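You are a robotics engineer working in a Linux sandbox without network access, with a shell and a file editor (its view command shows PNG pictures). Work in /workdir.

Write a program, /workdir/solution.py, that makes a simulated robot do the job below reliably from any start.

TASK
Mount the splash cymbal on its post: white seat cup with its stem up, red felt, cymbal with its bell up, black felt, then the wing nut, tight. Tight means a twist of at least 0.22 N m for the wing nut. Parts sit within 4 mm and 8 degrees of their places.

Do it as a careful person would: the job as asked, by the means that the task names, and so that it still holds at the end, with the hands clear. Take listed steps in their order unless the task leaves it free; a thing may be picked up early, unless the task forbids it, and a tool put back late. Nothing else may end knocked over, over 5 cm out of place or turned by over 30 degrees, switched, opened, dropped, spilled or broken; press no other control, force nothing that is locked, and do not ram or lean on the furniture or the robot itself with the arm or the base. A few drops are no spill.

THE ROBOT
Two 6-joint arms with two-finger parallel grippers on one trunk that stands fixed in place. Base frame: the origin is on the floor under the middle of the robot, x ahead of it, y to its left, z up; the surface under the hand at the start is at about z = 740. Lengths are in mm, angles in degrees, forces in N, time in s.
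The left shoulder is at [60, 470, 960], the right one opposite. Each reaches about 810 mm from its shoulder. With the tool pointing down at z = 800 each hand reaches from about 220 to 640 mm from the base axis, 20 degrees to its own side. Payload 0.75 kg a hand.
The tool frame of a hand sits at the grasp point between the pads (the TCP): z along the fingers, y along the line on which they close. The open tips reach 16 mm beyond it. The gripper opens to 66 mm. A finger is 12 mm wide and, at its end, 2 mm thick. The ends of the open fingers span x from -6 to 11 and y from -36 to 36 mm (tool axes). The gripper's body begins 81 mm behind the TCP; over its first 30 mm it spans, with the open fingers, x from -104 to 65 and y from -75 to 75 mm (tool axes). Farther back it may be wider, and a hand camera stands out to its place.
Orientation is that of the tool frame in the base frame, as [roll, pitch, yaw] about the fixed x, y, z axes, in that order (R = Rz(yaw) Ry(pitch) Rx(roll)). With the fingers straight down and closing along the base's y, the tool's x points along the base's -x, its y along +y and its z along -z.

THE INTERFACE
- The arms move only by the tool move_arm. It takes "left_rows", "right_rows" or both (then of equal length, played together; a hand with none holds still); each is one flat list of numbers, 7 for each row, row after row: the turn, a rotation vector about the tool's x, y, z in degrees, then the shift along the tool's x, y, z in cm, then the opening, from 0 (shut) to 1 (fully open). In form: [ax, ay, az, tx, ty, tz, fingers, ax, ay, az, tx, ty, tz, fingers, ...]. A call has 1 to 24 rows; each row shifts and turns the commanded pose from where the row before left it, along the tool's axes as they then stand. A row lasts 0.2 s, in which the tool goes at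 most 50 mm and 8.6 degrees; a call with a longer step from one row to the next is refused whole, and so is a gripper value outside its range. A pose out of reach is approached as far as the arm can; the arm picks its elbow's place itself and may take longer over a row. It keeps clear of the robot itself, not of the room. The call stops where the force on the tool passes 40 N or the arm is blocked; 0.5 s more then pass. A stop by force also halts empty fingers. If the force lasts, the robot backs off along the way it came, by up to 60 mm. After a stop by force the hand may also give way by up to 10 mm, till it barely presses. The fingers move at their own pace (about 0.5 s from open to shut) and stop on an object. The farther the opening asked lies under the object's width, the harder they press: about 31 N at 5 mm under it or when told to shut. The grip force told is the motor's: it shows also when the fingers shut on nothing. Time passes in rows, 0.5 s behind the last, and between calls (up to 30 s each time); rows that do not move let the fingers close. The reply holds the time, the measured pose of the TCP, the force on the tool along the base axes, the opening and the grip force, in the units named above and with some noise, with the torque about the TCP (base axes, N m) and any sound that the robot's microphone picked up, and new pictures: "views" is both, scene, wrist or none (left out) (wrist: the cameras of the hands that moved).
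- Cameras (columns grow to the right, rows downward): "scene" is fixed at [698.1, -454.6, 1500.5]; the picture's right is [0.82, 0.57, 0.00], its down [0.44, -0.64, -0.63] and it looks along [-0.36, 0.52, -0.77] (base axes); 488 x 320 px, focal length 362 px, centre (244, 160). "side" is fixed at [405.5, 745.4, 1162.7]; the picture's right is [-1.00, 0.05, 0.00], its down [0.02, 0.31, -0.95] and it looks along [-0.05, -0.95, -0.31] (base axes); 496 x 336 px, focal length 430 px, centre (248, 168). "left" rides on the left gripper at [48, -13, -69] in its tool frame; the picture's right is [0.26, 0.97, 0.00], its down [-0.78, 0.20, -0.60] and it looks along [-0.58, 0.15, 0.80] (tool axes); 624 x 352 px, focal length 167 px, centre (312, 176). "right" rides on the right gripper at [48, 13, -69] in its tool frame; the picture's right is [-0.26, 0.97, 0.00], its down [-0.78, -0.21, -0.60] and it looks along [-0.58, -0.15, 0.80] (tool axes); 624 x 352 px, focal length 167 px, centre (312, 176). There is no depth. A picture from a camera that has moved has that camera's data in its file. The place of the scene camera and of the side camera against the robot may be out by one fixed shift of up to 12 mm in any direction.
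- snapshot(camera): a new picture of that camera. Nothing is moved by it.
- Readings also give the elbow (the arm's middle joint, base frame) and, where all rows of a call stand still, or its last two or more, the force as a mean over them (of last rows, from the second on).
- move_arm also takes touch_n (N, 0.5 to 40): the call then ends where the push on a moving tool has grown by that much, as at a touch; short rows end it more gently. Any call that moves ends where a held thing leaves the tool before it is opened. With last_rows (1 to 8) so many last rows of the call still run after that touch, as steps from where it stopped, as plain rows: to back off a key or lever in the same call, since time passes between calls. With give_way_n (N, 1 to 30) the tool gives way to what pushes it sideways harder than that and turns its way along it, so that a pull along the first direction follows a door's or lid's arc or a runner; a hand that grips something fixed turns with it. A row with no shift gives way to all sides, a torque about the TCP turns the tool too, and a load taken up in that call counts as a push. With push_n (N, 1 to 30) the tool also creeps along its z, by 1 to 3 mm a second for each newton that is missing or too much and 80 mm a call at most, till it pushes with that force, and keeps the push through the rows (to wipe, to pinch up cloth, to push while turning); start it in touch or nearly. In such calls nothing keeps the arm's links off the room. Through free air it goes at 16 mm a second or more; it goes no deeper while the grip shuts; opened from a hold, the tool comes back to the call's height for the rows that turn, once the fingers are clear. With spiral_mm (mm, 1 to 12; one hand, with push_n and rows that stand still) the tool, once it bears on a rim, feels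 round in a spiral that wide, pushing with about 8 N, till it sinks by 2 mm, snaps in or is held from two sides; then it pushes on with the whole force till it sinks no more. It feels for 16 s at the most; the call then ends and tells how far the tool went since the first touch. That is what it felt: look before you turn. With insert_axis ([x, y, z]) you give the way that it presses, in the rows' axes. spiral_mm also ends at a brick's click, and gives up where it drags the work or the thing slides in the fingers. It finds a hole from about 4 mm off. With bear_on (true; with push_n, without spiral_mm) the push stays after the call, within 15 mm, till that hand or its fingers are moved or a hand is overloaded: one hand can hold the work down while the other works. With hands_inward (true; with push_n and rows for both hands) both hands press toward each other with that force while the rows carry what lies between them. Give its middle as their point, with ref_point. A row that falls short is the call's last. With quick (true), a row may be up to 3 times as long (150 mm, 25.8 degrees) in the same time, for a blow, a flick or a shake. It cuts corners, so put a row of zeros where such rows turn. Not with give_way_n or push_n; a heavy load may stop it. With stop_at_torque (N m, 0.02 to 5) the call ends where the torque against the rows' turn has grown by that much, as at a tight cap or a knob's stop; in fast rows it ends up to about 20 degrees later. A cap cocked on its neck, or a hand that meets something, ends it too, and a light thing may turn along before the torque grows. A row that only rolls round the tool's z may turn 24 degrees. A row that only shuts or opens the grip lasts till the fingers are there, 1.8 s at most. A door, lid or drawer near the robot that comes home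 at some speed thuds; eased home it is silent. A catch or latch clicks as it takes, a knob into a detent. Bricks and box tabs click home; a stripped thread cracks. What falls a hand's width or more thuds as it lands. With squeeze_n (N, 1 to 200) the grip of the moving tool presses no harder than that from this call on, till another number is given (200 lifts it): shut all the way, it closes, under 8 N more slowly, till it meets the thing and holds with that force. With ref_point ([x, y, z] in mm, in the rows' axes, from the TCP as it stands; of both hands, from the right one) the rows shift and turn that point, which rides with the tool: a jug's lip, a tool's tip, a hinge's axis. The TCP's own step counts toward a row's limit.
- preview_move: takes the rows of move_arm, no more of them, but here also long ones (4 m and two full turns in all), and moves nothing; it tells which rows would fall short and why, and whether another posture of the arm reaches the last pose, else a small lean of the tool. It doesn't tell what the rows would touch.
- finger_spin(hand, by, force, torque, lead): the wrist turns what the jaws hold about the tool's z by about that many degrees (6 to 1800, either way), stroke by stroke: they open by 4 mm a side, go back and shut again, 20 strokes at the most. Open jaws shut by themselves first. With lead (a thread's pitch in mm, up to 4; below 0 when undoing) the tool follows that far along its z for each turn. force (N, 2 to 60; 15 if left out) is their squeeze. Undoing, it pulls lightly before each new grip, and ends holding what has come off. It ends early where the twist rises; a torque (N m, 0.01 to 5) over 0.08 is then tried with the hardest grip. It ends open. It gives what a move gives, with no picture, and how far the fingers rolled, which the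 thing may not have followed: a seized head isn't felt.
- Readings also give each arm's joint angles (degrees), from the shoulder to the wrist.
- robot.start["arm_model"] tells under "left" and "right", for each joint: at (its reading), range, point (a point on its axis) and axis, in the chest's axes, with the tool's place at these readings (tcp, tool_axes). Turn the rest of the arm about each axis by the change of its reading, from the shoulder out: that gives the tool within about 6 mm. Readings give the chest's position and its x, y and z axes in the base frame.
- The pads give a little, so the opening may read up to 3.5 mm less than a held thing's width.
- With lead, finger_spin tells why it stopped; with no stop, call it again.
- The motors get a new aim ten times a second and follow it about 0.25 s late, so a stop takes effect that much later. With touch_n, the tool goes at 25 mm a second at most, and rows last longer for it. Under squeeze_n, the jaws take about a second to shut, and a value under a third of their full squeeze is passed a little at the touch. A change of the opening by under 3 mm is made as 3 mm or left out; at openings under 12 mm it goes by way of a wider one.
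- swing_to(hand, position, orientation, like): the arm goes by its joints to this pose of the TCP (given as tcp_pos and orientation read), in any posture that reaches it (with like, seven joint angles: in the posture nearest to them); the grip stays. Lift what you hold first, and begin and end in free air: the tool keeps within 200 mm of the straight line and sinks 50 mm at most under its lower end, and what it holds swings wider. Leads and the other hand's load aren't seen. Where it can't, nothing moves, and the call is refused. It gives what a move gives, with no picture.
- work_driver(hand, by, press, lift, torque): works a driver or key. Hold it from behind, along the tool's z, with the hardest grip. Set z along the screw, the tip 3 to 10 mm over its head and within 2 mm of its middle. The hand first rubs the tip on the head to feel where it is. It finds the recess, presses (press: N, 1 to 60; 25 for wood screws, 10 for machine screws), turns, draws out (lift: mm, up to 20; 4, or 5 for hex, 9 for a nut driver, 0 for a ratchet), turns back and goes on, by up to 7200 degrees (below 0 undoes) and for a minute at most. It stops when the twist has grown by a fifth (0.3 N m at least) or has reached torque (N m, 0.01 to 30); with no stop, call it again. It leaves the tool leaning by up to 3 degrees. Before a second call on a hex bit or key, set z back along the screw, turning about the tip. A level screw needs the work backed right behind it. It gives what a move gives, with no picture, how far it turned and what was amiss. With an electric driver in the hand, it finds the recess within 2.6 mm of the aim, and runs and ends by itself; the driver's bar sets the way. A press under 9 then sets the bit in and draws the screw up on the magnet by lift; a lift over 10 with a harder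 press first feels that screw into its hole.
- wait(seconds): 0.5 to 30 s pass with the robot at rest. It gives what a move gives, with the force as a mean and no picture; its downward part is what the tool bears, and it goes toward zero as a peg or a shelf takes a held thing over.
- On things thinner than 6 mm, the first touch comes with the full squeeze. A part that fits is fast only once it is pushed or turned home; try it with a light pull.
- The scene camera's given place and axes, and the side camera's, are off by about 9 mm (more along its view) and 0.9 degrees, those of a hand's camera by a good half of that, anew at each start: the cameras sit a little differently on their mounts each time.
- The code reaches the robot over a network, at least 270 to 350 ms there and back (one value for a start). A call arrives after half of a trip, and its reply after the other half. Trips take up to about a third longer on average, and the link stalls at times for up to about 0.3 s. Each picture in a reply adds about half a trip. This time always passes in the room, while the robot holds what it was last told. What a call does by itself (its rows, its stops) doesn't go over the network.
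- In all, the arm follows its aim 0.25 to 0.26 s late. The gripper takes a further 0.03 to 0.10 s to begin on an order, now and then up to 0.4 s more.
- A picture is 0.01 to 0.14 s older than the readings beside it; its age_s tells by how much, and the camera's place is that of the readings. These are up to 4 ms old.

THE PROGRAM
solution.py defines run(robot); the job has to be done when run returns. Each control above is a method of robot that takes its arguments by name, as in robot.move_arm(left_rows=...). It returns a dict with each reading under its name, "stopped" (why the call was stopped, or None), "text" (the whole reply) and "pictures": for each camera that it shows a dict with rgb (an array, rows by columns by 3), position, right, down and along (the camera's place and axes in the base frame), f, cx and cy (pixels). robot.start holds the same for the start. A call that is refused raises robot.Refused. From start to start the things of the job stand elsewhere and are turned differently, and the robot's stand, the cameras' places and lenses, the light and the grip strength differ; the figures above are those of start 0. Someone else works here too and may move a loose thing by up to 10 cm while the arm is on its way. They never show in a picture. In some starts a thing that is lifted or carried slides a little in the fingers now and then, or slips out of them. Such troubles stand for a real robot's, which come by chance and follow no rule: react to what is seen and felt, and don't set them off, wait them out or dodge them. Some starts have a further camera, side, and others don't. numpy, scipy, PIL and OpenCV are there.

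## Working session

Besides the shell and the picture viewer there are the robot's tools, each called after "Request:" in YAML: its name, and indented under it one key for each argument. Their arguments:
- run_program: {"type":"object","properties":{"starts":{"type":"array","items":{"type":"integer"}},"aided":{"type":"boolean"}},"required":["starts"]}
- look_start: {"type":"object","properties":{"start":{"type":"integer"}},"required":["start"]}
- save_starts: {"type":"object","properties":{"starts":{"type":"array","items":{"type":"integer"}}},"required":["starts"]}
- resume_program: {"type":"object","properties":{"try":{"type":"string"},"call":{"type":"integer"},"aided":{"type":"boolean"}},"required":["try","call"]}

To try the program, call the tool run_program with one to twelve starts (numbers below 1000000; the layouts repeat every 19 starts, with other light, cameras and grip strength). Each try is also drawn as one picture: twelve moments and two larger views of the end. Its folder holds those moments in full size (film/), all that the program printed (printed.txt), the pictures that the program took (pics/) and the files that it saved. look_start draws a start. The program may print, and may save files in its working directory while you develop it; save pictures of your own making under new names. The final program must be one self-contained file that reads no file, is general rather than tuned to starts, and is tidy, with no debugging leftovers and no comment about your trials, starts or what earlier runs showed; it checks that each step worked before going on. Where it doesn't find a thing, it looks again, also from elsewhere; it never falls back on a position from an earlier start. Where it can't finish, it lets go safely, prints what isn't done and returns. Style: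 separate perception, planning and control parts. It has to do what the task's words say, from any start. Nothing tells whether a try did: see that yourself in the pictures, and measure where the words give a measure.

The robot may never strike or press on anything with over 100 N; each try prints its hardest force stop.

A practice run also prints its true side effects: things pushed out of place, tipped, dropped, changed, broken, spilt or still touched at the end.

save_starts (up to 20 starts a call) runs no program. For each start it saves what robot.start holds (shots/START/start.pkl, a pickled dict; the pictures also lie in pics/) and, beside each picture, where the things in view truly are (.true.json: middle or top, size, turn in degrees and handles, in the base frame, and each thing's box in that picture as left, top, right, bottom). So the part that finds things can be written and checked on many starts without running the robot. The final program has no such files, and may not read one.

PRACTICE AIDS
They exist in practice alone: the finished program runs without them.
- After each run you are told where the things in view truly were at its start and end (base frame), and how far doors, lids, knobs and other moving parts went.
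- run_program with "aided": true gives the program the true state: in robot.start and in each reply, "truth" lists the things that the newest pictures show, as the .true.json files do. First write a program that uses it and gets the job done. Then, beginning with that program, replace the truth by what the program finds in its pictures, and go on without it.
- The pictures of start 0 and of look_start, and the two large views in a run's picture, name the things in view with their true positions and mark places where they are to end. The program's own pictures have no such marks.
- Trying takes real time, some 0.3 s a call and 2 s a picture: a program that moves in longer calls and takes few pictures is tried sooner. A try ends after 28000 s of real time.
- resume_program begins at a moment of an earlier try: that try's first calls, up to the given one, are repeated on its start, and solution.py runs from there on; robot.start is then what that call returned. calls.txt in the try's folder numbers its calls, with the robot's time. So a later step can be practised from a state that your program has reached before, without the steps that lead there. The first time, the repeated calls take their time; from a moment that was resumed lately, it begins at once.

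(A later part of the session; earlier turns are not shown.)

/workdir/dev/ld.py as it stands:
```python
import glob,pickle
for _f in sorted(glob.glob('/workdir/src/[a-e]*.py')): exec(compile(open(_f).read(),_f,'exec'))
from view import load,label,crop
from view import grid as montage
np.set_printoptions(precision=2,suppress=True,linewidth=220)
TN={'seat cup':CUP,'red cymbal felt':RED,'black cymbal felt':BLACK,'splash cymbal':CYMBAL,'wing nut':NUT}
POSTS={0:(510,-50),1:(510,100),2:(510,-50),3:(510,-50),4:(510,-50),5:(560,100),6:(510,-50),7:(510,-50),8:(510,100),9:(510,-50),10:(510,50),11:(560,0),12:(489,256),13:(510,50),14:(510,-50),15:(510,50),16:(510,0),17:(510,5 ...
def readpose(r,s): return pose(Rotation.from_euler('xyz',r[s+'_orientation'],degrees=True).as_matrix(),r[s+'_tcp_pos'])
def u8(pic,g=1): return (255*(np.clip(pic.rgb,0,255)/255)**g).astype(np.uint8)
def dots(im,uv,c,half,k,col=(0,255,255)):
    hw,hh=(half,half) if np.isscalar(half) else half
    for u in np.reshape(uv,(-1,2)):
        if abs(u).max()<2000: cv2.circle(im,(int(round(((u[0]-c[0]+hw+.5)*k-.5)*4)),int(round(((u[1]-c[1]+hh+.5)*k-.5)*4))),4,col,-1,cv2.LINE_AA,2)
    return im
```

```bash
cd /workdir && cat src/b3_world.py; cat dev/harness.py; cat d.sh rs.sh mk.sh
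```

```text
# ======================================================================================
# Perception: where the hands and the things truly are
# ======================================================================================

# The least likeness at which a thing counts as recognised.
RECOGNISED = {POST: 0.6, CYMBAL: 0.5, RED: 0.65, BLACK: 0.7, CUP: 0.5, NUT: 0.33}


class World:
    """A Kalman filter for the errors of each arm's readings and the places (x, y) of the things.

    An arm's errors are: joint offsets (6), sag under gravity (4), the pose of its foot (6), the
    pose of its fingers (6), and a small remainder (6) that changes as the arm moves.
    """

    ARM_SPREAD = np.r_[0.7, 1, 1, 1.8, 1.8, 2.2, [0.2] * 4, 0.5, 0.5, 0.3, 6, 6, 5,
                       0.6, 0.6, 1.5, 1.5, 1.5, 1.5, [0.15] * 3, [0.5] * 3]
    REMAINDER = slice(22, 28)

    def __init__(self, kinematics):
        count = len(self.ARM_SPREAD)
        self.kinematics = kinematics
        self.slots = {side: np.arange(count) + count * i for i, side in enumerate(SIDES)}
        self.slots.update({name: np.arange(2) + 2 * count + 2 * i for i, name in enumerate(SHAPES)})
        self.state = np.zeros(2 * count + 2 * len(SHAPES))
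        self.covariance = np.diag(np.r_[self.ARM_SPREAD, self.ARM_SPREAD, np.ones(2 * len(SHAPES))] ** 2)
        self.attitudes = {}
        self.on_post = set()
        self.last_look = {}

    # ---- the things

    def put(self, name, T, spread):
        """Note that a thing rests at about pose T, whatever was known of it before."""
        slot = self.slots[name]
        self.state[slot] = T[:2, 3]
        self.covariance[slot, :] = self.covariance[:, slot] = 0
        self.covariance[slot, slot] = spread ** 2
        self.attitudes[name] = pose(T[:3, :3], Z * T[2, 3])
        self.on_post.discard(name)

    def tie(self, name, base, attitude, play):
        """Note that a thing is centred on another, within the play."""
        slot, other = self.slots[name], self.slots[base]
        self.state[slot] = self.state[other]
        self.covariance[slot, :] = self.covariance[other, :]
        self.covariance[:, slot] = self.covariance[:, other]
        self.covariance[slot, slot] += play ** 2
        self.attitudes[name] = attitude

    def stack(self, name, T):
        self.tie(name, POST, pose(T[:3, :3], Z * T[2, 3]), 0.3 if name in (CUP, NUT) else 0.8)
        self.on_post.add(name)

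    def forget(self, name):
        self.attitudes.pop(name, None)
        self.on_post.discard(name)

    def place(self, name, state=None):
        return shift([*(self.state if state is None else state)[self.slots[name]], 0]) @ self.attitudes[name]

    def middle(self, name):
        return apply(self.place(name), SHAPES[name].middle)

    def things(self, without=(), state=None):
        return [(SHAPES[name], self.place(name, state)) for name in self.attitudes if name not in without]

    def is_landmark(self, name):
        """Round things that stand level are followed by the filter; others are matched one by one."""
        return self.attitudes[name][2, 2] > 0.9999 and name not in (NUT, REST)

    def find(self, name, views, places, fallen=False):
        """Search the views for a thing and note the place that they agree on most."""
        matches = [search(self.aim(view), name, places, self.things([name, REST][:1 + (name == CYMBAL)]), fallen)
                   for view in views]
        matches = [match for match in matches if match and match.score > RECOGNISED[name]]
        if matches:
            middles = np.array([apply(match.pose, SHAPES[name].middle) for match in matches])
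            weights = np.array([match.score - 0.7 * RECOGNISED[name] for match in matches]) ** 2
            support = (norm(middles[:, None] - middles) < 40) @ weights
            self.put(name, matches[np.argmax(support + weights)].pose, 20)
        return bool(matches)

    def match(self, name, view, poses, reach):
        """The best match in a near view for a thing within reach of one of the poses; None if out of view."""
        bare, fingers = view.close_up()
        others = fingers + self.things([name, REST][:1 + (name == CYMBAL)])
        groups = [[T for T in poses if upright(T) == standing] for standing in (True, False)]
        return best_of(rest_match(bare, name, group, reach, others) for group in groups if group)

    # ---- the arms

    def _model(self, side, read, q, errors):
        """The fingers' true pose, and its step (as in nudge) for each of the errors."""
        _, points, axes = self.kinematics[side].chain(q)
        torques = self.kinematics[side].gravity(q)
        offsets = errors[:6] + np.r_[0, errors[6:10] * torques, 0]
        T = shift(errors[13:16]) @ turn_about(points[0], errors[10:13])
        for point, axis, offset in zip(points, axes, offsets):
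            T = T @ turn_about(point, axis * offset)
        T = nudge(T @ read @ pose(rot(errors[16:19]), errors[19:22]), errors[self.REMAINDER])
        turns = lambda point, axis: np.c_[axis, np.radians(np.cross(axis, T[:3, 3] - point))].T
        joints, slides = turns(points, axes), np.eye(6)[:, 3:]
        return T, np.hstack([joints, joints[:, 1:5] * torques, turns(points[0], np.eye(3)), slides,
                             np.kron(np.eye(2), T[:3, :3]), np.eye(6)])

    def true_pose(self, side, read, q):
        return self._model(side, read, q, self.state[self.slots[side]])[0]

    def reading_for(self, side, goal, q):
        """The joint angles near q that the arm reads when its fingers truly are at goal."""
        arm, read = self.kinematics[side], goal
        for _ in range(4):
            q = arm.inverse(read, q)
            read = read @ inv(self.true_pose(side, read, q)) @ goal
        return arm.inverse(read, q)

    def joint_offsets(self, side):
        return self.state[self.slots[side][:6]]

    def nominal(self, side, goals):
        """The goals as a flawless arm would have to reach them, by the errors of foot and fingers."""
        errors = self.state[self.slots[side]]
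        foot = shift(errors[13:16]) @ turn_about(self.kinematics[side].points[0], errors[10:13])
        return inv(foot) @ goals @ inv(pose(rot(errors[16:19]), errors[19:22]))

    # ---- learning from pictures

    def aim(self, view, state=None):
        """Give the view the best known pose of its camera."""
        errors = (self.state if state is None else state)[self.slots[view.side]]
        view.pose = self._model(view.side, view.read, view.q, errors)[0] @ view.mount
        return view

    def _let_remainder_change(self, view):
        step = gap(self.last_look.get(view.side, view.read), view.read)
        kept = np.exp(-0.02 - norm(step[:3]) / 30 - norm(step[3:]) / 120)
        slot = self.slots[view.side][self.REMAINDER]
        self.state[slot] *= kept
        self.covariance[slot, :] *= kept
        self.covariance[:, slot] *= kept
        self.covariance[slot, slot] += (1 - kept ** 2) * self.ARM_SPREAD[self.REMAINDER] ** 2
        self.last_look[view.side] = view.read

    def _linearise(self, view, state, marks):
        """Residuals and Jacobian of marks: (name, points on it, pixels found, normals)."""
        tool, by_error = self._model(view.side, view.read, view.q, state[self.slots[view.side]])
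        residuals, rows = [], []
        for name, offsets, found, normals in marks:
            points = self.place(name, state)[:3, 3] + offsets
            miss = lambda T: ((view.project(points, T @ view.mount) - found) * normals).sum(1)
            residuals.append(miss(tool))
            by_step = np.transpose([miss(nudge(tool, 0.01 * s)) - residuals[-1] for s in np.eye(6)]) / 0.01
            rows.append(np.zeros((len(points), len(state))))
            rows[-1][:, self.slots[view.side]] = by_step @ by_error
            rows[-1][:, self.slots[name]] = -by_step[:, 3:5]
        return np.concatenate(residuals), np.vstack(rows)

    def _outline(self, view, name, state):
        return view.outline(SHAPES[name], self.place(name, state), self.things([name], state))

    def _spot(self, view, name):
        """Search for a thing's outline around its expected place; None if too little is in view."""
        points, tangents, bounding, share = self._outline(view, name, self.state)
        points, tangents = points[bounding], tangents[bounding]
        if len(points) < 24 or share < 0.25 or norm(np.ptp(view.project(points), axis=0)) < 14:
            return None
        middle = np.tile(points.mean(0), (2, 1))
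        offsets = middle - self.place(name)[:3, 3]
        jacobian = self._linearise(view, self.state, [(name, offsets, 0, np.eye(2))])[1]
        reach = np.clip(3 * np.sqrt(np.trace(jacobian @ self.covariance @ jacobian.T)), 3, 36)
        pixels, normals = view.normals(points, tangents)
        shifts = grid(reach, 1, np.eye(2))
        width = 1.8 + 0.01 * min(reach, 15) * np.sqrt(norm(np.ptp(pixels, axis=0)))
        moved = pixels + shifts[:, None]
        scores = (view.contrast(SHAPES[name].cue, moved, normals, width) * view.shows(moved)).mean(1)
        return scores.max(), (name, offsets, view.project(middle) + shifts[np.argmax(scores)], np.eye(2))

    def _trace(self, view, name, state, reach):
        """The edges found along a thing's outline as a mark, and the share that lies close to it."""
        points, tangents = self._outline(view, name, state)[:2]
        if len(points) < 12:
            return 0.0, None
        pixels, normals = view.normals(points, tangents)
        found, good = view.trace(pixels, normals, reach)
        mark = name, points[good] - self.place(name, state)[:3, 3], found[good], normals[good]
        return np.mean(good & (norm(found - pixels) < max(0.8, reach - 1))), mark

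    def observe(self, view):
        """Learn from a view. Returns, for each landmark that should show, whether it is there."""
        self._let_remainder_change(view)
        spots = {name: self._spot(self.aim(view), name) for name in self.attitudes if self.is_landmark(name)}
        there = {name: spot[0] > 0.5 for name, spot in spots.items() if spot}
        marks = [spots[name][1] for name in there if there[name]]
        information, state = np.linalg.inv(self.covariance), self.state.copy()
        for scale in (20, 6, 3) if marks else ():
            state += robust_step(*self._linearise(view, state, marks), scale, 1.0, information, state - self.state)[0]
        for reach in (3, 2, 1.5):
            traces = {name: self._trace(self.aim(view, state), name, state, reach) for name, *_ in marks}
            there.update({name: share > (0.2 if reach > 1.5 else 0.45) for name, (share, _) in traces.items()})
            marks = [mark for name, (_, mark) in traces.items() if there[name]]
            for _ in range(2 if marks else 0):
                residual, jacobian = self._linearise(view, state, marks)
                step, hessian = robust_step(residual, jacobian, reach / 3, 0.7, information, state - self.state)
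                state += step
        if marks:
            self.state, self.covariance = state, np.linalg.inv(hessian)
        self.aim(view)
        return there


# ======================================================================================
# Perception: the room over the table
# ======================================================================================

class HeightMap:
    """How high things other than the known ones may stand: what is seen against bare table is empty."""

    CELL, TALL, ROBOT_FRONT, ROBOT_PLATE = 6.0, 280.0, 270.0, 95.0
    CORNER = np.array([120.0, -720.0, TABLE])

    def __init__(self):
        self.cells = self.CORNER + self.CELL * np.moveaxis(np.mgrid[:115, :240, :1][..., 0], 0, -1)
        self.heights = np.where(self.cells[..., 0] < self.ROBOT_FRONT, self.ROBOT_PLATE, self.TALL)
        self.carve([], [])

    def carve(self, views, things):
        for view in views:
            table = bare_table(view, things)
            for height in np.r_[0:60:6, 60:self.TALL:20]:
                points = self.cells + Z * height
                pixels, steep = view.project(points), unit(view.pose[:3, 3] - points)[..., 2] > 0.67
                empty = steep & view.shows(pixels) & (sample(table, pixels, cv2.INTER_NEAREST) > 0)
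                self.heights[empty] = np.minimum(self.heights[empty], height)
        for shape, T in things:
            self.heights[norm((self.cells - apply(T, shape.middle))[..., :2]) < 1.2 * shape.radius + 12] = 0
        levels = np.arange(1, self.TALL / self.CELL + 12) * self.CELL
        self.distances = (distance_transform_edt(levels > self.heights[..., None]) - 0.5) * self.CELL

    def clearance(self, points):
        index = np.clip(np.round((points - self.CORNER) / self.CELL - Z), 0, np.array(self.distances.shape) - 1)
        return self.distances[tuple(np.moveaxis(index.astype(int), -1, 0))]

    def table_places(self):
        """Places (x, y) on or beside the bare table in front of the robot."""
        near = cv2.dilate((self.heights == 0).astype(np.uint8), np.ones((9, 9))) > 0
        x, y, _ = np.moveaxis(self.cells, -1, 0)
        return self.cells[near & (x > self.ROBOT_FRONT - 10) & (x < 700) & (abs(y) < 440)][:, :2]


# ---- dev harness
import pickle, builtins, traceback, os, zlib, base64
np.set_printoptions(precision=1,suppress=True,linewidth=220)
_f=open('dev.txt','w'); _S={}
def dbg(*a): builtins.print(f"#{_S['r'].n}",*a,file=_f,flush=True)
def print(*a): builtins.print(*a); dbg('PRINT',*a)
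TN={'seat cup':CUP,'red cymbal felt':RED,'black cymbal felt':BLACK,'splash cymbal':CYMBAL,'wing nut':NUT}
VIEWS=[]; SAGS=[]; CHECK={}; RESUME=None
class Spy:
    def __init__(s,robot): s.r=robot; s.start=robot.start; s.Refused=robot.Refused; s.n=0; s.t=0; s.truth={}; s.calls=[]; s._tr(robot.start)
    def _tr(s,r):
        for t in r.get('truth') or []: s.truth[TN.get(t['name'],t['name'])]=dict(t,n=s.n)
    def __getattr__(s,name):
        def f(**k):
            try: r=getattr(s.r,name)(**k)
            except s.Refused as e: dbg('REFUSED',name,str(e)[:200]); raise
            s.n+=1; s.t=r.get('t',s.t); s._tr(r); s.last=r
            s.calls.append((name,k,{a:b for a,b in r.items() if a!='pictures'}))
            extra=[l[:150] for l in r.get('text','').split('\n') if l and not l.startswith(('left_','right_','t:','chest','picture','left joints','right joints','stops so far','stopped in'))]
            if name!='snapshot' and (extra or r.get('stopped')): dbg('  !',name,(r.get('stopped') or '')[:90],*extra)
            return r
        return f
def tru(name):
    t=_S['r'].truth.get(name)
    return '' if t is None or t['n']!=_S['r'].n else f"true {np.array(t['centre']).astype(int)} y{t['yaw']:.0f} t{t['tilt']:.0f} z{t['foot_top_z'][0]-TABLE:.0f}"
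def dp(name,T): return f"{apply(T,SHAPES[name].middle)} y{heading_of(T[:3,0]):.0f} t{angle_between(T[:3,2],Z):.0f}"
def hook(owner,name,after=None,before=None):
    old=getattr(owner,name) if owner else globals()[name]
    def new(*a,**k):
        if before: before(*a,**k)
        r=old(*a,**k)
        if after: after(r,*a,**k)
        return r
    setattr(owner,name,new) if owner else globals().__setitem__(name,new)
def _pack(e):
    v=e.pop('v',None)
    if v: e.update(side=v.side,read=v.read,q=v.q,opening=v.opening,mount=v.mount,pose=v.pose,f=v.f,centre=v.centre,jpg=cv2.imencode('.jpg',v.rgb.astype(np.uint8)[...,::-1],[cv2.IMWRITE_JPEG_QUALITY,97,cv2.IMWRITE_JPEG_SAMPLING_FACTOR,cv2.IMWRITE_JPEG_SAMPLING_FACTOR_444])[1])
def _view(v,arm):
    if VIEWS and len(VIEWS)>12: _pack(VIEWS[-1])
    VIEWS.append(dict(n=_S['r'].n,v=v,fits=[],truth=dict(_S['r'].truth)))
hook(Arm,'photograph',_view)
def _obs(there,W,v):
    e=[e for e in VIEWS if e.get('v') is v][0]; e.update(things={n:W.place(n) for n in W.attitudes},there=dict(there),on=set(W.on_post))
    dbg('  look',v.side[0],v.tool[:3,3].round(),'corr',gap(_S['T0'],v.tool)[3:],''.join({CYMBAL:'y'}.get(k,k[0] if k!=CUP else 'c').upper() if x else {CYMBAL:'y'}.get(k,k[0] if k!=CUP else 'c') for k,x in there.items()))
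hook(World,'observe',_obs,lambda W,v:_S.update(T0=W.aim(v).tool))
def _fit(name,T): VIEWS[-1]['fits'].append((name,T))
hook(World,'find',lambda r,W,n,*a,**k: dbg('find',n,r and dp(n,W.place(n)),tru(n)))
hook(None,'rest_match',lambda r,p,n,*a: _S.__setitem__('sc',_S.get('sc',[])+[r and round(float(r.score),2)]))
hook(World,'match',lambda r,W,n,*a: (dbg('match',n,_S['sc'],r and dp(n,r.pose),tru(n)),r and _fit(n,r.pose)),lambda *a:_S.update(sc=[]))
hook(None,'fit_in_hand',lambda r,v,sh,E,o: (lambda n:(dbg('  hand',n,f'{r[1]:.2f}','d',gap(inv(v.tool)@E,inv(v.tool)@r[0]),dp(n,r[0]),tru(n),'op',v.opening),_fit(n,r[0])))(_S['j'].load.name))
hook(None,'fit_cymbal',lambda r,v,E,o: (dbg('  cymbal',f'{r[1]:.2f}','d',gap(E,r[0]),dp(CYMBAL,r[0]),tru(CYMBAL)),_fit(CYMBAL,r[0])))
hook(None,'find_on_post',lambda r,n,v,s,o: (dbg('  onpost',n,r and f'{r.score:.2f} {gap(s,r.pose)[3:]} y{heading_of(r.pose[:3,0]):.0f} t{angle_between(r.pose[:3,2],Z):.0f}',tru(n)),r and _fit(n,r.pose)))
def _plan(m,name,*a):
    T=m.start@m.grasp.hand; G=m.goal@m.grasp.hand
    dbg('PLAN',name,m.grasp.side,f"{m.cost:.0f} w{m.grasp.width} t{angle_between(T[:3,2],-Z):.0f} h{heading_of(T[:3,2]):.0f} at {m.start[:2,3]} ->",'post' if m.mounts else (m.goal[:2,3],'up' if upright(m.goal) else 'lie'),f"t{angle_between(G[:3,2],-Z):.0f} h{heading_of(G[:3,2]):.0f}")
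hook(None,'plan_part',_plan)
hook(None,'plan_cymbal',lambda g,*a: dbg('PLAN cymbal',g.side,g.roll,g.taking,g.placing,round(g.cost))); hook(None,'plan_forks',lambda g,*a: dbg('PLAN forks',[(f.side,f.tilt,round(f.heading)) for f in g]))
def _line(r,a,goal,pace=12,free=True):
    m=gap(goal,a.pose)
    if not free or norm(m[3:])>4: dbg('  move',a.side[0],'' if free else 'contact',a.pose[:3,3],'miss',m,'F',np.array(_S['r'].last[a.side+'_contact_force']))
hook(Arm,'line',_line)
hook(Arm,'roll',lambda r,a,ang,pace=20,**k: k and 'rolls' in _S and _S['rolls'].append(f"{_S['fork'].roll(a.pose):.0f}:{a.twist:.2f}{'' if r else '!'}"))
hook(Job,'stroke',lambda r,j,a,f,nut: dbg('  stroke',a.side[0],r,f"from {f.first_roll(nut):.0f}",*_S['rolls'],'off',gap(f.hand(nut,0),a.pose)[3:]),lambda j,a,f,nut:_S.update(fork=f,rolls=[]))
hook(Arm,'settle',lambda r,a,g,*x: norm(_S['m'])>1.5 and dbg('  settle',_S['m'],gap(g,a.pose)[3:]),lambda a,g,*x:_S.update(m=gap(g,a.pose)[3:]))
hook(Arm,'grip',lambda r,a,o,**k: o==0 and dbg('  grip',a.opening))
hook(Arm,'seek',lambda r,a,*x: dbg('  seek',a.pose[:3,3]))
hook(Job,'__init__',lambda r,j,robot:_S.update(j=j))
hook(Room,'route',lambda r,*a: len(r)>1 and dbg('  route',len(r)))
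def _check(j,name,step):
    w=j.world
    if _S['r'].n not in CHECK: dbg('STEP',name,getattr(step,'__name__',''))
    CHECK[_S['r'].n]=pickle.dumps(dict(world={k:v for k,v in vars(w).items() if k!='kinematics'},heights=j.height_map.heights.astype(np.int16),
        arms={s:{k:v for k,v in vars(a).items() if k not in('robot','world','kinematics')} for s,a in j.arms.items()},
        job={k:v for k,v in vars(j).items() if k in('last_at','tight')},reserved=[T for _,T in j.reserved],model=_S['model'],n=_S['r'].n))
hook(Job,'persist',None,_check); hook(None,'plan_forks',None,lambda *a:_check(_S['j'],'turn',None))
def _resume(robot,c):
    robot.n=c['n']; robot.start={'chest position':[0,0,960],'arm_model':c['model']}
    def init(a,r,side,world): a.robot,a.world,a.kinematics=r,world,world.kinematics[side]; a.trim=a.lead=np.zeros(6); vars(a).update(c['arms'][side]); a.target=a.q
    Arm.__init__=init
    def survey(j):
        vars(j.world).update(c['world']); vars(j).update(c['job']); j.reserved=[(Shape(None,[cylinder(45,0,40)]),T) for T in c.get('reserved',[])]; j.height_map.heights=c['heights'].astype(float); j.height_map.carve([],[])
    Job.survey=survey; Job.find_all=lambda j,v:None; cw=Job.clear_way; Job.clear_way=lambda j:(setattr(Job,"clear_way",cw), None if j.world.on_post else cw(j))
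_run=run
def run(robot):
    robot=_S['r']=Spy(robot)
    if RESUME: _resume(robot,pickle.loads(zlib.decompress(base64.b64decode(RESUME))))
    _S['model']=robot.start['arm_model']
    try: _run(robot)
    except Exception: dbg(traceback.format_exc()); builtins.print('CRASH',traceback.format_exc()[-300:])
    finally:
        dbg('END t',robot.t); j=_S['j']
        for e in VIEWS: _pack(e)
        pickle.dump(dict(views=VIEWS,calls=robot.calls,model=_S['model'],state=j.world.state,cov=j.world.covariance,heights=j.height_map.heights,sags=SAGS,check=CHECK),open('log.pkl','wb'))
#!/bin/bash
# compact dev log of the newest run (or the given one)
r=${1:+$(ls -d /workdir/runs/*$1 | tail -1)}; r=${r:-$(ls -d /workdir/runs/* | tail -1)}; sed 's/  */ /g; s/\[ /[/g; s/ \]/]/g; s/\. / /g; s/\.\]/]/g; s/; the commanded pose.*//' $r/dev.txt
#!/bin/bash
# usage: rs.sh RUN CALL [extra files]: build solution.py that resumes from the checkpoint
cd /workdir; r=$1; n=$2; shift 2; ./mk.sh "$@"; python - $r $n <<'P'
import pickle,sys,zlib,base64
C=pickle.load(open(f'/workdir/runs/{sys.argv[1]}/log.pkl','rb'))['check']
open('/workdir/solution.py','a').write('\nRESUME=%r\n'%base64.b64encode(zlib.compress(C[int(sys.argv[2])])))
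P
#!/bin/bash
# usage: mk.sh [extra files]; "final" leaves out the harness
cd /workdir; if [ "$1" = final ]; then cat src/[a-e]*.py > solution.py; else cat src/[a-e]*.py dev/harness.py "$@" > solution.py; fi; python -m py_compile solution.py && rm -rf __pycache__
```

```bash
cd /workdir && cat src/c_planning.py
```

```text
# ======================================================================================
# Planning: room for the hand, and the cost of its poses
# ======================================================================================

# Points between the pads in the tool frame: at their ends, where they grip small parts, and deeper.
TIP, GRIP, DEEP = np.array([(3.2, 0, 16), (3.2, 0, 13), (3.2, 0, 9)])
HOPELESS = 80.0


def hand_points(opening):
    """Points on the fingers, and points on the gripper's body, camera and wrist."""
    depths, bulges = (0, 8, 16, 28, 40, 50, 60, 75), (2, 5.5, 9, 14, 21, 35, 42, 42)
    finger = [(x, y, 16 - depth) for depth, bulge in zip(depths, bulges)
              for x in (-1.7 - 0.36 * depth, 8 + 0.24 * depth) for y in (0, bulge)]
    rail = product((-27, -9, 9, 27), np.linspace(-76, 76, 9), (-74, -100))
    housing = product((-50, -78, -106), (-24, 0, 24), (-94, -136))
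    camera = [(x, y, z) for x, z in ((44, -70), (55, -63), (66, -78), (52, -89)) for y in (-23, 0, 23)]
    wrist = [ring(40, z, 12) for z in (-125, -150, -175, -200, -235)]
    return np.vstack(both_fingers(finger, opening)), np.vstack([*rail, *housing, *camera, *wrist])


def penalty(margin, least, ample):
    """Nothing for an ample margin, 4 for the least that is good, and steeply more below that."""
    short = np.clip((ample - margin) / (ample - least), 0, 1.6)
    return 4 * np.maximum(short ** 2, short ** 12)


class Room:
    """What a hand has to keep clear of: the height map, things (shape, pose) and the other arm."""

    def __init__(self, world, height_map, things, postures):
        self.world, self.height_map, self.things, self.postures = world, height_map, things, postures
        self.columns = []
        for shape, T in things:
            if upright(T):
                self.columns += [(T[:2, 3], max(radius, 8), T[2, 3] + top) for radius, top in shape.columns]
            else:
                corners, middle = apply(T, shape.corners), apply(T, shape.middle)[:2]
                self.columns.append((middle, norm(corners[:, :2] - middle).max(), corners[:, 2].max()))

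    def furnished(self, things):
        return Room(self.world, self.height_map, self.things + things, self.postures)

    def clearance(self, side, points):
        distance = self.height_map.clearance(points)
        x, y, z = np.moveaxis(points, -1, 0)
        for (cx, cy), radius, top in self.columns:
            beside, over = np.hypot(x - cx, y - cy) - radius, z - top
            distance = np.minimum(distance, np.maximum(beside, over))
        other = SIDES[side == "left"]
        tool, joints, _ = self.world.kinematics[other].chain(self.postures[other])
        balls = [(apply(tool, [-15, 0, -110]), 135), (tool[:3, 3], 70),
                 *((centre, 75) for centre in np.linspace(joints[4], joints[2], 4))]
        for centre, radius in balls:
            distance = np.minimum(distance, norm(points - centre) - radius)
        return distance

    def crowding(self, side, poses, opening):
        """The cost of the hand's nearness to things at the poses; only the fingers may reach the table."""
        fingers, body = hand_points(opening)
        points = np.vstack([fingers, body]) @ np.swapaxes(poses[..., :3, :3], -1, -2) + poses[..., None, :3, 3]
        clearance = self.clearance(side, points)
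        return (penalty(clearance[..., :len(fingers)].min(-1), 4, 16)
                + penalty(clearance[..., len(fingers):].min(-1), 7, 30)
                + penalty(points[..., :len(fingers), 2].min(-1) - TABLE, -2.5, 0)
                + penalty(points[..., len(fingers):, 2].min(-1) - TABLE, 7, 16))

    def strain(self, side, paths):
        """The cost to the arm of paths (..., poses, 4, 4), for either bend of its wrist."""
        arm, poses = self.world.kinematics[side], self.world.nominal(side, paths)
        q = arm.postures(poses) - self.world.joint_offsets(side)
        cost = (penalty(arm.slack(poses), 9, 36) + penalty(arm.leeway(q), 1.5, 12)
                + penalty(arm.leeway(q, slice(3, 6)), 9, 25) + penalty(abs(q[..., 4]), 10, 30))
        return cost.max(-1) + 10 * HOPELESS * (abs(np.diff(q, axis=-2)) > 100).any((-1, -2))

    def cost(self, side, paths, opening):
        cost = self.strain(side, paths).min(0)
        possible = cost < HOPELESS
        cost[possible] += self.crowding(side, paths[possible], opening).max(-1)
        return np.where(possible, cost, 100 * HOPELESS)

    def posture(self, side, path):
        """The joint angles at the first pose from which the whole path is easiest."""
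        near = self.world.kinematics[side].postures(path[0])[np.argmin(self.strain(side, np.array(path)))]
        return self.world.reading_for(side, path[0], near)

    def raised(self, side, T, height):
        """T lifted by the height and, higher up, drawn toward the shoulder to stay in reach."""
        inward = unit((self.world.kinematics[side].shoulder - T[:3, 3]) * [1, 1, 0])
        return shift(Z * height + inward * 0.25 * max(height - 60, 0)) @ T

    def route(self, side, start, goal, opening):
        """Joint angles to pass through from start to goal: the lowest way that has room to spare."""
        arm, points = self.world.kinematics[side], np.vstack([*hand_points(opening), ring(30, 30, 8)])

        def margin(q):
            at = apply(self.world.true_pose(side, arm.forward(q), q), points)
            return min(self.clearance(side, at).min(), at[:, 2].min() - TABLE - 25)

        def lifted(q, height):
            T = self.raised(side, arm.forward(q), height)
            inward = unit((arm.shoulder - T[:3, 3]) * [1, 1, 0]) * 0.5 * height
            return np.clip(arm.inverse(shift(inward) @ T, q), *(arm.range + [3, -3]).T)

        enough, ways = min(30, margin(start), margin(goal)) - 3, []
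        for height in (0, 50, 110, 180, 260):
            stops = [lifted(start, height), lifted(goal, height), goal] if height else [goal]
            legs = [np.linspace(a, b, 3 + int(abs(b - a).max() / 8)) for a, b in zip([start, *stops], stops)]
            ways.append((min(map(margin, np.vstack(legs))), stops))
            if ways[-1][0] >= enough:
                break
        return max(ways, key=lambda way: way[0])[1]

    def viewpoint(self, sides, mounts, target, distance, slopes, used=()):
        """The arm and the pose from which its camera has the target in free view, unlike the used poses."""
        options = []
        for side, slope, heading in product(sides, slopes, range(0, 360, 15)):
            R = hand_axes(heading, slope - 12)
            sight = hand_axes(heading, slope)[:, 2]
            T = hand_at(target - distance * sight, R, mounts[side][:3, 3])
            hidden = self.clearance(side, target - np.outer(np.linspace(0.4, 1, 12) * distance, sight)).min() < 0
            again = sum(norm(T[:3, 3] - before[:3, 3]) < 110 for before in used)
            options.append((self.cost(side, T[None, None], FULL_OPENING)[0] + 6 * hidden + 8 * again, side, T))
        return min(options, key=lambda option: option[0])[1:]


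# ======================================================================================
# Planning: how to take a part and where to put it
# ======================================================================================

@dataclass
class Grasp:
    """The hand's pose in the part's frame, the opening to approach with, and the part's width there."""
    side: str
    hand: np.ndarray
    opening: float
    width: float
    cost: float = 0.0


@dataclass
class Move:
    """A part goes from start to goal (its poses) in one grasp; cost includes the moves to follow."""
    cost: float
    grasp: Grasp
    start: np.ndarray
    goal: np.ndarray
    mounts: bool


SPINS = np.array([turn(Z * angle) for angle in range(0, 360, 10)])
RIGHTING = 80.0
EXTRA_MOVE = 5.0


def top_grasps(name):
    """Grasps of a standing part: the nut by its boss, the others by their rim, the cup also by its stem."""
    holds = {CUP: [(1.2, 60, 37, 0), (19, 36, 11, 4)], NUT: [(3, 45, 20, 0)]}.get(name, [(2.5, 58, 33, 0)])
    grasps = []
    for side, tilt, hold in product(SIDES, (-34, -26, -16, 0, 8, 15, 22, 28, 34, 39, 44, 49, 54, 59), holds):
        lowest, opening, width, cost = hold
        height = lowest + 3 * np.cos(np.radians(tilt)) + 4.85 * abs(np.sin(np.radians(tilt)))
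        hand = hand_at(Z * height, hand_axes(0, tilt), GRIP)
        grasps.append(Grasp(side, hand, opening, width, cost + (tilt / 40) ** 2))
    return grasps


def side_grasps(name):
    """Grasps of a lying part: square across it, which can stand it up, and others that only carry it."""
    into_part = inv(SHAPES[name].resting(TIPPED[name]))[:3, :3]
    across = (Z * 20.5, GRIP - 2 * Z, 64, 45.5) if name == NUT else (Z * 5, DEEP, 60, 36)
    by_ends = (Z * 7 + into_part[:, 2] * 2, GRIP, 32, 13)
    square, others = [], []
    for side, tilt, roll in product(SIDES, (-36, -18, 0, 18, 26, 34, 38, 42, 46), (0, 180)):
        def grasp(heading, point, on_tool, opening, width, cost):
            return Grasp(side, hand_at(point, into_part @ hand_axes(heading, tilt, roll), on_tool), opening, width, cost)

        square.append(grasp(90, *across, 0.5))
        others += [grasp(90 + skew, *across, 6.0) for skew in (-10, 10)]
        others += [grasp(skew, *by_ends, 4.0 + abs(skew) / 4) for skew in (-15, 0, 15) if name != CUP and abs(tilt) < 40]
    return square, others


def grasp_costs(room, grasps, places):
    """The cost of each grasp (first axis) at each of the part's poses."""
    return np.array([room.cost(grasp.side, (places @ grasp.hand)[..., None, :, :], grasp.opening) + grasp.cost / 2
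                     for grasp in grasps])


def free_spots(room, count=8):
    """The roomiest places on the table, well apart, for a part to be put down."""
    places = np.array([(x, y, TABLE + 6) for x in range(310, 500, 15) for y in range(-270, 330, 15)], float)
    roominess = np.minimum(*(room.clearance(side, places) for side in SIDES))
    worth = np.minimum(roominess, 110) - abs(places[:, 1]) / 8 - abs(places[:, 0] - 380) / 8 - 200 * (roominess < 50)
    spots = []
    while len(spots) < count and (not spots or worth.max() > -100):
        spots.append(places[np.argmax(worth)])
        worth[norm(places - spots[-1]) < 65] = -np.inf
    return np.array([[shift([x, y, TABLE])] for x, y, _ in spots])


def best_move(grasps, taking, starts, putting, goals, mounts=False):
    """The cheapest move, given each grasp's costs at each of the starts and at each of the goals."""
    costs = taking.min(1)[:, None] + putting.reshape(len(grasps), -1) + EXTRA_MOVE * (not mounts)
    g, goal = np.unravel_index(np.argmin(costs), costs.shape)
    return Move(costs.min(), grasps[g], starts[np.argmin(taking[g])], goals.reshape(-1, 4, 4)[goal], mounts)


def plan_part(name, place, seat, now, at_last, at_post, reserved):
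    """The first move of the cheapest way from the part's place onto the post.

    The part may first be put down elsewhere or stood up, in the room as it is now; at_last is the
    room in which it is taken for mounting, and at_post that room without the post's stack. Till then
    it has to keep out of the reserved spaces (shape, pose).
    """
    shape, tops, moves, spare = SHAPES[name], top_grasps(name), [], at_last.furnished(reserved)
    stride = len(SPINS) // 2 if name == NUT else 1
    on_post = grasp_costs(at_post, tops, seat @ SPINS)
    if upright(place):
        starts = place @ SPINS[::stride]
        overhang = penalty(spare.clearance(SIDES[0], place[:3, 3] + 20 * Z) - shape.radius, 2, 10)
        moves.append(best_move(tops, grasp_costs(at_last, tops, starts) + overhang, starts, on_post, seat @ SPINS, True))
        if moves[0].cost < EXTRA_MOVE + 2:
            return moves[0]
    standing = free_spots(spare) @ SPINS
    onward = (grasp_costs(at_last, tops, standing) + on_post.min(1)[:, None, None]).min(0)
    onward = np.min([np.roll(onward, k, 1) for k in range(0, len(SPINS), stride)], axis=0)
    if upright(place):
        putting = grasp_costs(now, tops, standing) + onward
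        moves.append(best_move(tops, grasp_costs(now, tops, starts), starts, putting, standing))
    else:
        (square, others), starts = side_grasps(name), place[None]
        leaning, lying = (standing @ shape.resting(TIPPED[name] - angle) for angle in (RIGHTING, 0))
        righting = grasp_costs(now, square, leaning) + onward
        moves.append(best_move(square, grasp_costs(now, square, starts), starts, righting, leaning))
        if moves[0].cost > 2 * EXTRA_MOVE + 2:
            grasps = sorted(square + others, key=lambda grasp: grasp_costs(now, [grasp], starts).min())[:16]
            onward = (grasp_costs(now, square, lying) + righting.min((1, 2), keepdims=True)).min(0) + EXTRA_MOVE
            putting = grasp_costs(now, grasps, lying) + onward
            moves.append(best_move(grasps, grasp_costs(now, grasps, starts), starts, putting, lying))
    return min(moves, key=lambda move: move.cost)


# ======================================================================================
# Planning: the cymbal, and the strokes on the nut
# ======================================================================================

@dataclass
class RimGrip:
    """The cymbal is pinched at its rim by a nearly level hand, one finger over it and one under."""
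    side: str
    roll: float
    taking: float
    placing: float
    cost: float = 0.0

    OPENING, RELEASE, DEPTH, PITCH, CARRY = 32.0, 48.0, 45.0, 21.0, 178.0

    def hand(self, centre, heading, radius, height, pitch=0.0):
        """The hand with its tips at this distance from the centre and this height over the table."""
        tips = np.r_[centre[:2], TABLE + height] - radius * direction(heading)
        return hand_at(tips, hand_axes(heading, 90 - pitch, self.roll), TIP)

    def held(self):
        """The cymbal's usual pose in the tool frame: it droops by the slope of its cone."""
        level = hand_axes(0, 90, self.roll)
        return pose(level.T @ rot(Y * 10.5), TIP + level.T @ [self.DEPTH - 1.5, 0, -16.5])

    def approach(self, place):
        """Poses from high beside the cymbal to the pinch."""
        rim = place[2, 3] - TABLE
        return [self.hand(place[:3, 3], self.taking, radius, rim + height, self.PITCH)
                for radius, height in ((105, 115), (100, 28), (88, 4), (self.DEPTH, 3.5))]

    def way_back(self, place):
        """The pose that holds the cymbal just off its rest, and the way out from there."""
        return [self.hand(place[:3, 3], self.taking, radius, height, 8) for radius, height in ((self.DEPTH, 68), (95, 68))]

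    def carry(self, place, post):
        ends = self.hand(place[:3, 3], self.taking, self.DEPTH, self.CARRY), \
            self.hand(post, self.placing, self.DEPTH, self.CARRY)
        return list(between(*ends, np.linspace(0, 1, 5)))

    def release(self, post):
        """Poses from the cymbal's seat outward and up."""
        return [self.hand(post, self.placing, radius, height)
                for radius, height in ((self.DEPTH, 90), (70, 90), (92, 90), (100, self.CARRY))]

    def whole_way(self, place, post):
        return self.approach(place) + self.carry(place, post) + self.release(post)

    def corridor(self, place):
        """The spaces (shape, pose) in which the hand comes close to the table."""
        space = Shape(None, [cylinder(45, 0, 40)])
        return [(space, shift(np.r_[place[:2, 3], TABLE] - radius * direction(self.taking))) for radius in (110, 160, 210)]


def plan_cymbal(place, post, room, stack, rest):
    """The best grip; room lacks the cymbal, the post's stack and the rest (lists of things)."""
    at_rest, at_post, on_the_way = room.furnished(stack), room.furnished(rest), room.furnished(stack + rest)
    options, headings = [], range(-180, 180, 5)
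    for side, roll in product(SIDES, (-90, 90)):
        grips = [RimGrip(side, roll, heading, heading) for heading in headings]
        taking = at_rest.cost(side, np.array([grip.approach(place) for grip in grips]), RimGrip.OPENING)
        placing = at_post.cost(side, np.array([grip.release(post) for grip in grips]), RimGrip.RELEASE)
        for i, j in product(np.argsort(taking)[:6], np.argsort(placing)[:6]):
            grip = RimGrip(side, roll, headings[i], headings[j])
            grip.cost = (taking[i] + placing[j] + room.strain(side, np.array(grip.whole_way(place, post))).min()
                         + on_the_way.crowding(side, np.array(grip.carry(place, post)), 2).max()
                         + abs(wrap(grip.taking - grip.placing)) / 90)
            options.append(grip)
    return min(options, key=lambda grip: grip.cost)


@dataclass
class Fork:
    """The fingers stand on either side of the nut's boss and push its wings round as the hand rolls."""
    side: str
    heading: float
    tilt: float

    # The roll by which the fingers are past the wings when they touch them, and that at a stroke's end.
    CONTACT, LAST_ROLL = 42.0, 155.0

    @property
    def opening(self):
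        return 23.5 + 11 * np.sin(np.radians(self.tilt))

    def hand(self, nut, roll, lift=0.0):
        """The hand that rolls about the top of the boss of the nut (its pose), with its tips near the nut's foot."""
        depth = (13 - self.opening / 2 * np.sin(np.radians(self.tilt))) / np.cos(np.radians(self.tilt))
        return hand_at(nut[:3, 3] + Z * (14 + lift), hand_axes(self.heading, self.tilt, roll), Z * (TIP[2] - depth))

    def roll(self, T):
        """The roll at which the hand's x axis lies along that of the pose T."""
        return heading_of(T[:3, 0] @ hand_axes(self.heading, self.tilt))

    def first_roll(self, nut):
        """The roll at which the fingers can close in just behind the wings."""
        return self.LAST_ROLL - 210 + wrap(self.roll(nut) + 10 - self.LAST_ROLL + 210, 180)

    def sweep(self, nut):
        return [self.hand(nut, 0, 45)] + [self.hand(nut, roll) for roll in (0, -75, -145, -75, 0, 75, self.LAST_ROLL)]


def plan_forks(nut, room):
    """The most upright fork for each arm that reaches the nut, the better one first."""
    options = []
    for side in SIDES:
        heading = heading_of(nut[:3, 3] - room.world.kinematics[side].shoulder)
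        forks = [Fork(side, heading, tilt) for tilt in range(0, 42)]
        costs = room.cost(side, np.array([fork.sweep(nut) for fork in forks]), FULL_OPENING) + np.arange(42) / 2
        options.append((costs.min(), forks[np.argmin(costs)]))
    options.sort(key=lambda option: option[0])
    return [fork for cost, fork in options if cost < options[0][0] + 10]
```

```bash
cd /workdir && cat dev/j1.py; python dev/j1.py 044_start13 left 385 412 2>&1 | cut -c1-250 | tail -40;  ./d.sh 044_start13 | grep -E "PLAN forks|stroke|force" | cut -c1-260
```

```text
from ld import *
import sys
L=load(sys.argv[1]); side=sys.argv[2]; a,b=map(int,sys.argv[3:5]); n0=int(sys.argv[5]) if len(sys.argv)>5 else 0
K=Kinematics(L['model'][side],np.array([0,0,960.])); cmd=None
for i,(name,k,r) in enumerate(L['calls']):
    n=i+1+n0
    if name=='swing_to' and k['hand']==side: cmd=pose(Rotation.from_euler('xyz',k['orientation'],degrees=True).as_matrix(),k['position'])
    elif name=='move_arm' and side+'_rows' in k and cmd is not None:
        for row in np.reshape(k[side+'_rows'],(-1,7)): cmd=cmd@pose(rot(row[:3]),row[3:6]*10)
    else: continue
    T=readpose(r,side); q=K.inverse(T,np.array(r[side+'_joint angles'])[K.JOINTS])
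    if r.get('stopped'): cmd=T
    if a<=n<=b:
        aim=K.inverse(cmd,q); g=K.gravity(q); sag=np.array([0,0.15+0.17*g[0],0.1*g[1],0,0,0]); fr=np.array([0.17,0.6+0.075*abs(g[0]),0.45,0.2,0.25,0.22])
        print(n,name[:4],len(k.get(side+'_rows',[]))//7,T[:3,3].round(1),'q',q[:3].round(2),'lead',((aim+sag-q)/fr).round(1),'op',r[side+'_opening'],'F',r[side+'_contact_force'],round(r[side+'_ft_torque'][2],2),'STOP' if r.get('stopped') else '')
385 move 13 [510.7  54.3 863.3] q [42.42 50.64 48.35] lead [0.  1.3 0.8 0.  0.  0. ] op 26.0 F [-0.9, 0.5, -3.2] 0.01 STOP
386 swin 0 [510.1  55.  866.1] q [42.4  50.45 48.14] lead [ 0.1  0.4 -1.1 -0.7 -0.7 -0.3] op 26.2 F [-6.6, 5.7, -2.4] 0.01 
387 move 15 [517.1  56.5 868.5] q [41.94 50.6  47.55] lead [ 2.7  0.3  0.3  0.9  1.6 -6.7] op 29.6 F [6.2, -3.1, 0.1] 0.28 
388 move 4 [517.6  59.7 868.9] q [41.78 50.52 47.55] lead [0.  1.3 0.8 0.  0.  0. ] op 22.0 F [1.7, 2.1, -0.3] 0.28 STOP
389 swin 0 [516.7  58.5 870. ] q [41.93 50.59 47.19] lead [-0.9  0.2 -0.7 -0.4  0.4 -1. ] op 26.0 F [-4.3, 4.5, -1.2] 0.01 
390 move 1 [517.5  58.9 870.3] q [41.92 50.62 47.08] lead [-0.9  0.2 -0.5  0.7  0.3 -1.2] op 65.9 F [2.2, -2.3, 0.1] 0.0 
392 move 4 [518.9  58.5 918. ] q [41.85 50.29 38.55] lead [-0.9 -1.  -1.6  0.8  1.8 -0. ] op 65.9 F [-0.7, -0.2, -2.0] 0.02 
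393 move 1 [519.1  58.6 918.7] q [41.85 50.24 38.53] lead [-0.9 -1.  -1.6  1.1  1.8 -0. ] op 65.9 F [0.4, -1.1, -1.7] 0.04 
395 swin 0 [ 320.1  449.4 1090.1] q [  4.52 -18.25 103.24] lead [-1.7 -1.1  1.2 -0.1  0.5  0.9] op 65.9 F [4.0, 0.1, 2.3] 0.03 
411 move 1 [ 317.5  450.6 1090.7] q [  4.36 -18.61 103.44] lead [-0.8 -0.7  0.8  0.3 -1.   0.2] op 65.9 F [0.2, 0.7, -1.2] -0.04 
#196 PLAN forks [('left', 15, -43), ('right', 32, 49)]
#214 stroke l False from -144 -96:-0.04 -49:-0.02 -1:-0.06 47:-0.05 95:-0.08 143:-0.08 155:-0.02 off [-1.7 1 4.8]
#228 stroke l False from -55 -8:-0.02 40:-0.03 88:-0.06 136:-0.05 155:-0.07 off [-2.3 0.7 -4.1]
#240 stroke l False from -58 -10:-0.02 38:-0.05 86:-0.09 134:-0.05 155:-0.05 off [-2.4 0.6 -0.1]
#252 stroke l False from -55 -7:-0.05 41:-0.05 88:-0.08 137:-0.04 155:-0.02 off [-2.7 1.5 0.2]
#265 stroke l False from -56 -8:-0.02 39:-0.08 88:-0.08 136:-0.04 155:-0.01 off [1.2 0.7 0.9]
#277 stroke l False from -55 -7:-0.02 42:-0.07 89:-0.13 137:-0.04 155:-0.05 off [3.3 0.1 3]
#292 stroke l False from -48 -0:-0.08 48:-0.06 96:-0.05 112:-0.01! 151:-0.04 155:-0.00 off [0.4 2.8 -1.9]
#306 stroke l False from -57 -9:-0.03 39:-0.07 87:-0.09 135:-0.03 155:-0.03 off [1.4 0.8 3.7]
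#318 stroke l False from -51 -2:-0.02 46:-0.05 94:-0.08 142:-0.04 155:-0.05 off [1.6 0.8 5.1]
#332 stroke l False from -53 -5:-0.06 43:-0.01 91:-0.07 119:-0.06! 154:-0.03 off [-0 2 -5.9]
#344 stroke l False from -57 -8:-0.06 40:-0.05 88:-0.14 136:-0.06 155:-0.03 off [1.8 0.3 6.7]
#356 stroke l False from -52 -4:-0.07 44:-0.09 92:-0.12 140:-0.15 155:-0.05 off [1.8 1 4.4]
#390 stroke l False from -53 -5:-0.04 43:-0.17 89:-0.50 112:-0.01! 124:0.00! 126:-0.16! 130:-0.11! 132:-0.15! 127:-0.15! 153:-0.32 off [6.1 7.5 5.6]
#407 ! swing_to stopped (right hand): the force on the tool passed its limit at 93 N (the readings are fro stopped (right hand): the force on the tool passed its limit at 93 N (the readings are from after the stop)
#409 stroke r True from 4 51:-0.11 51:-0.10! 50:-0.04! off [2 0.2 8.9]
```

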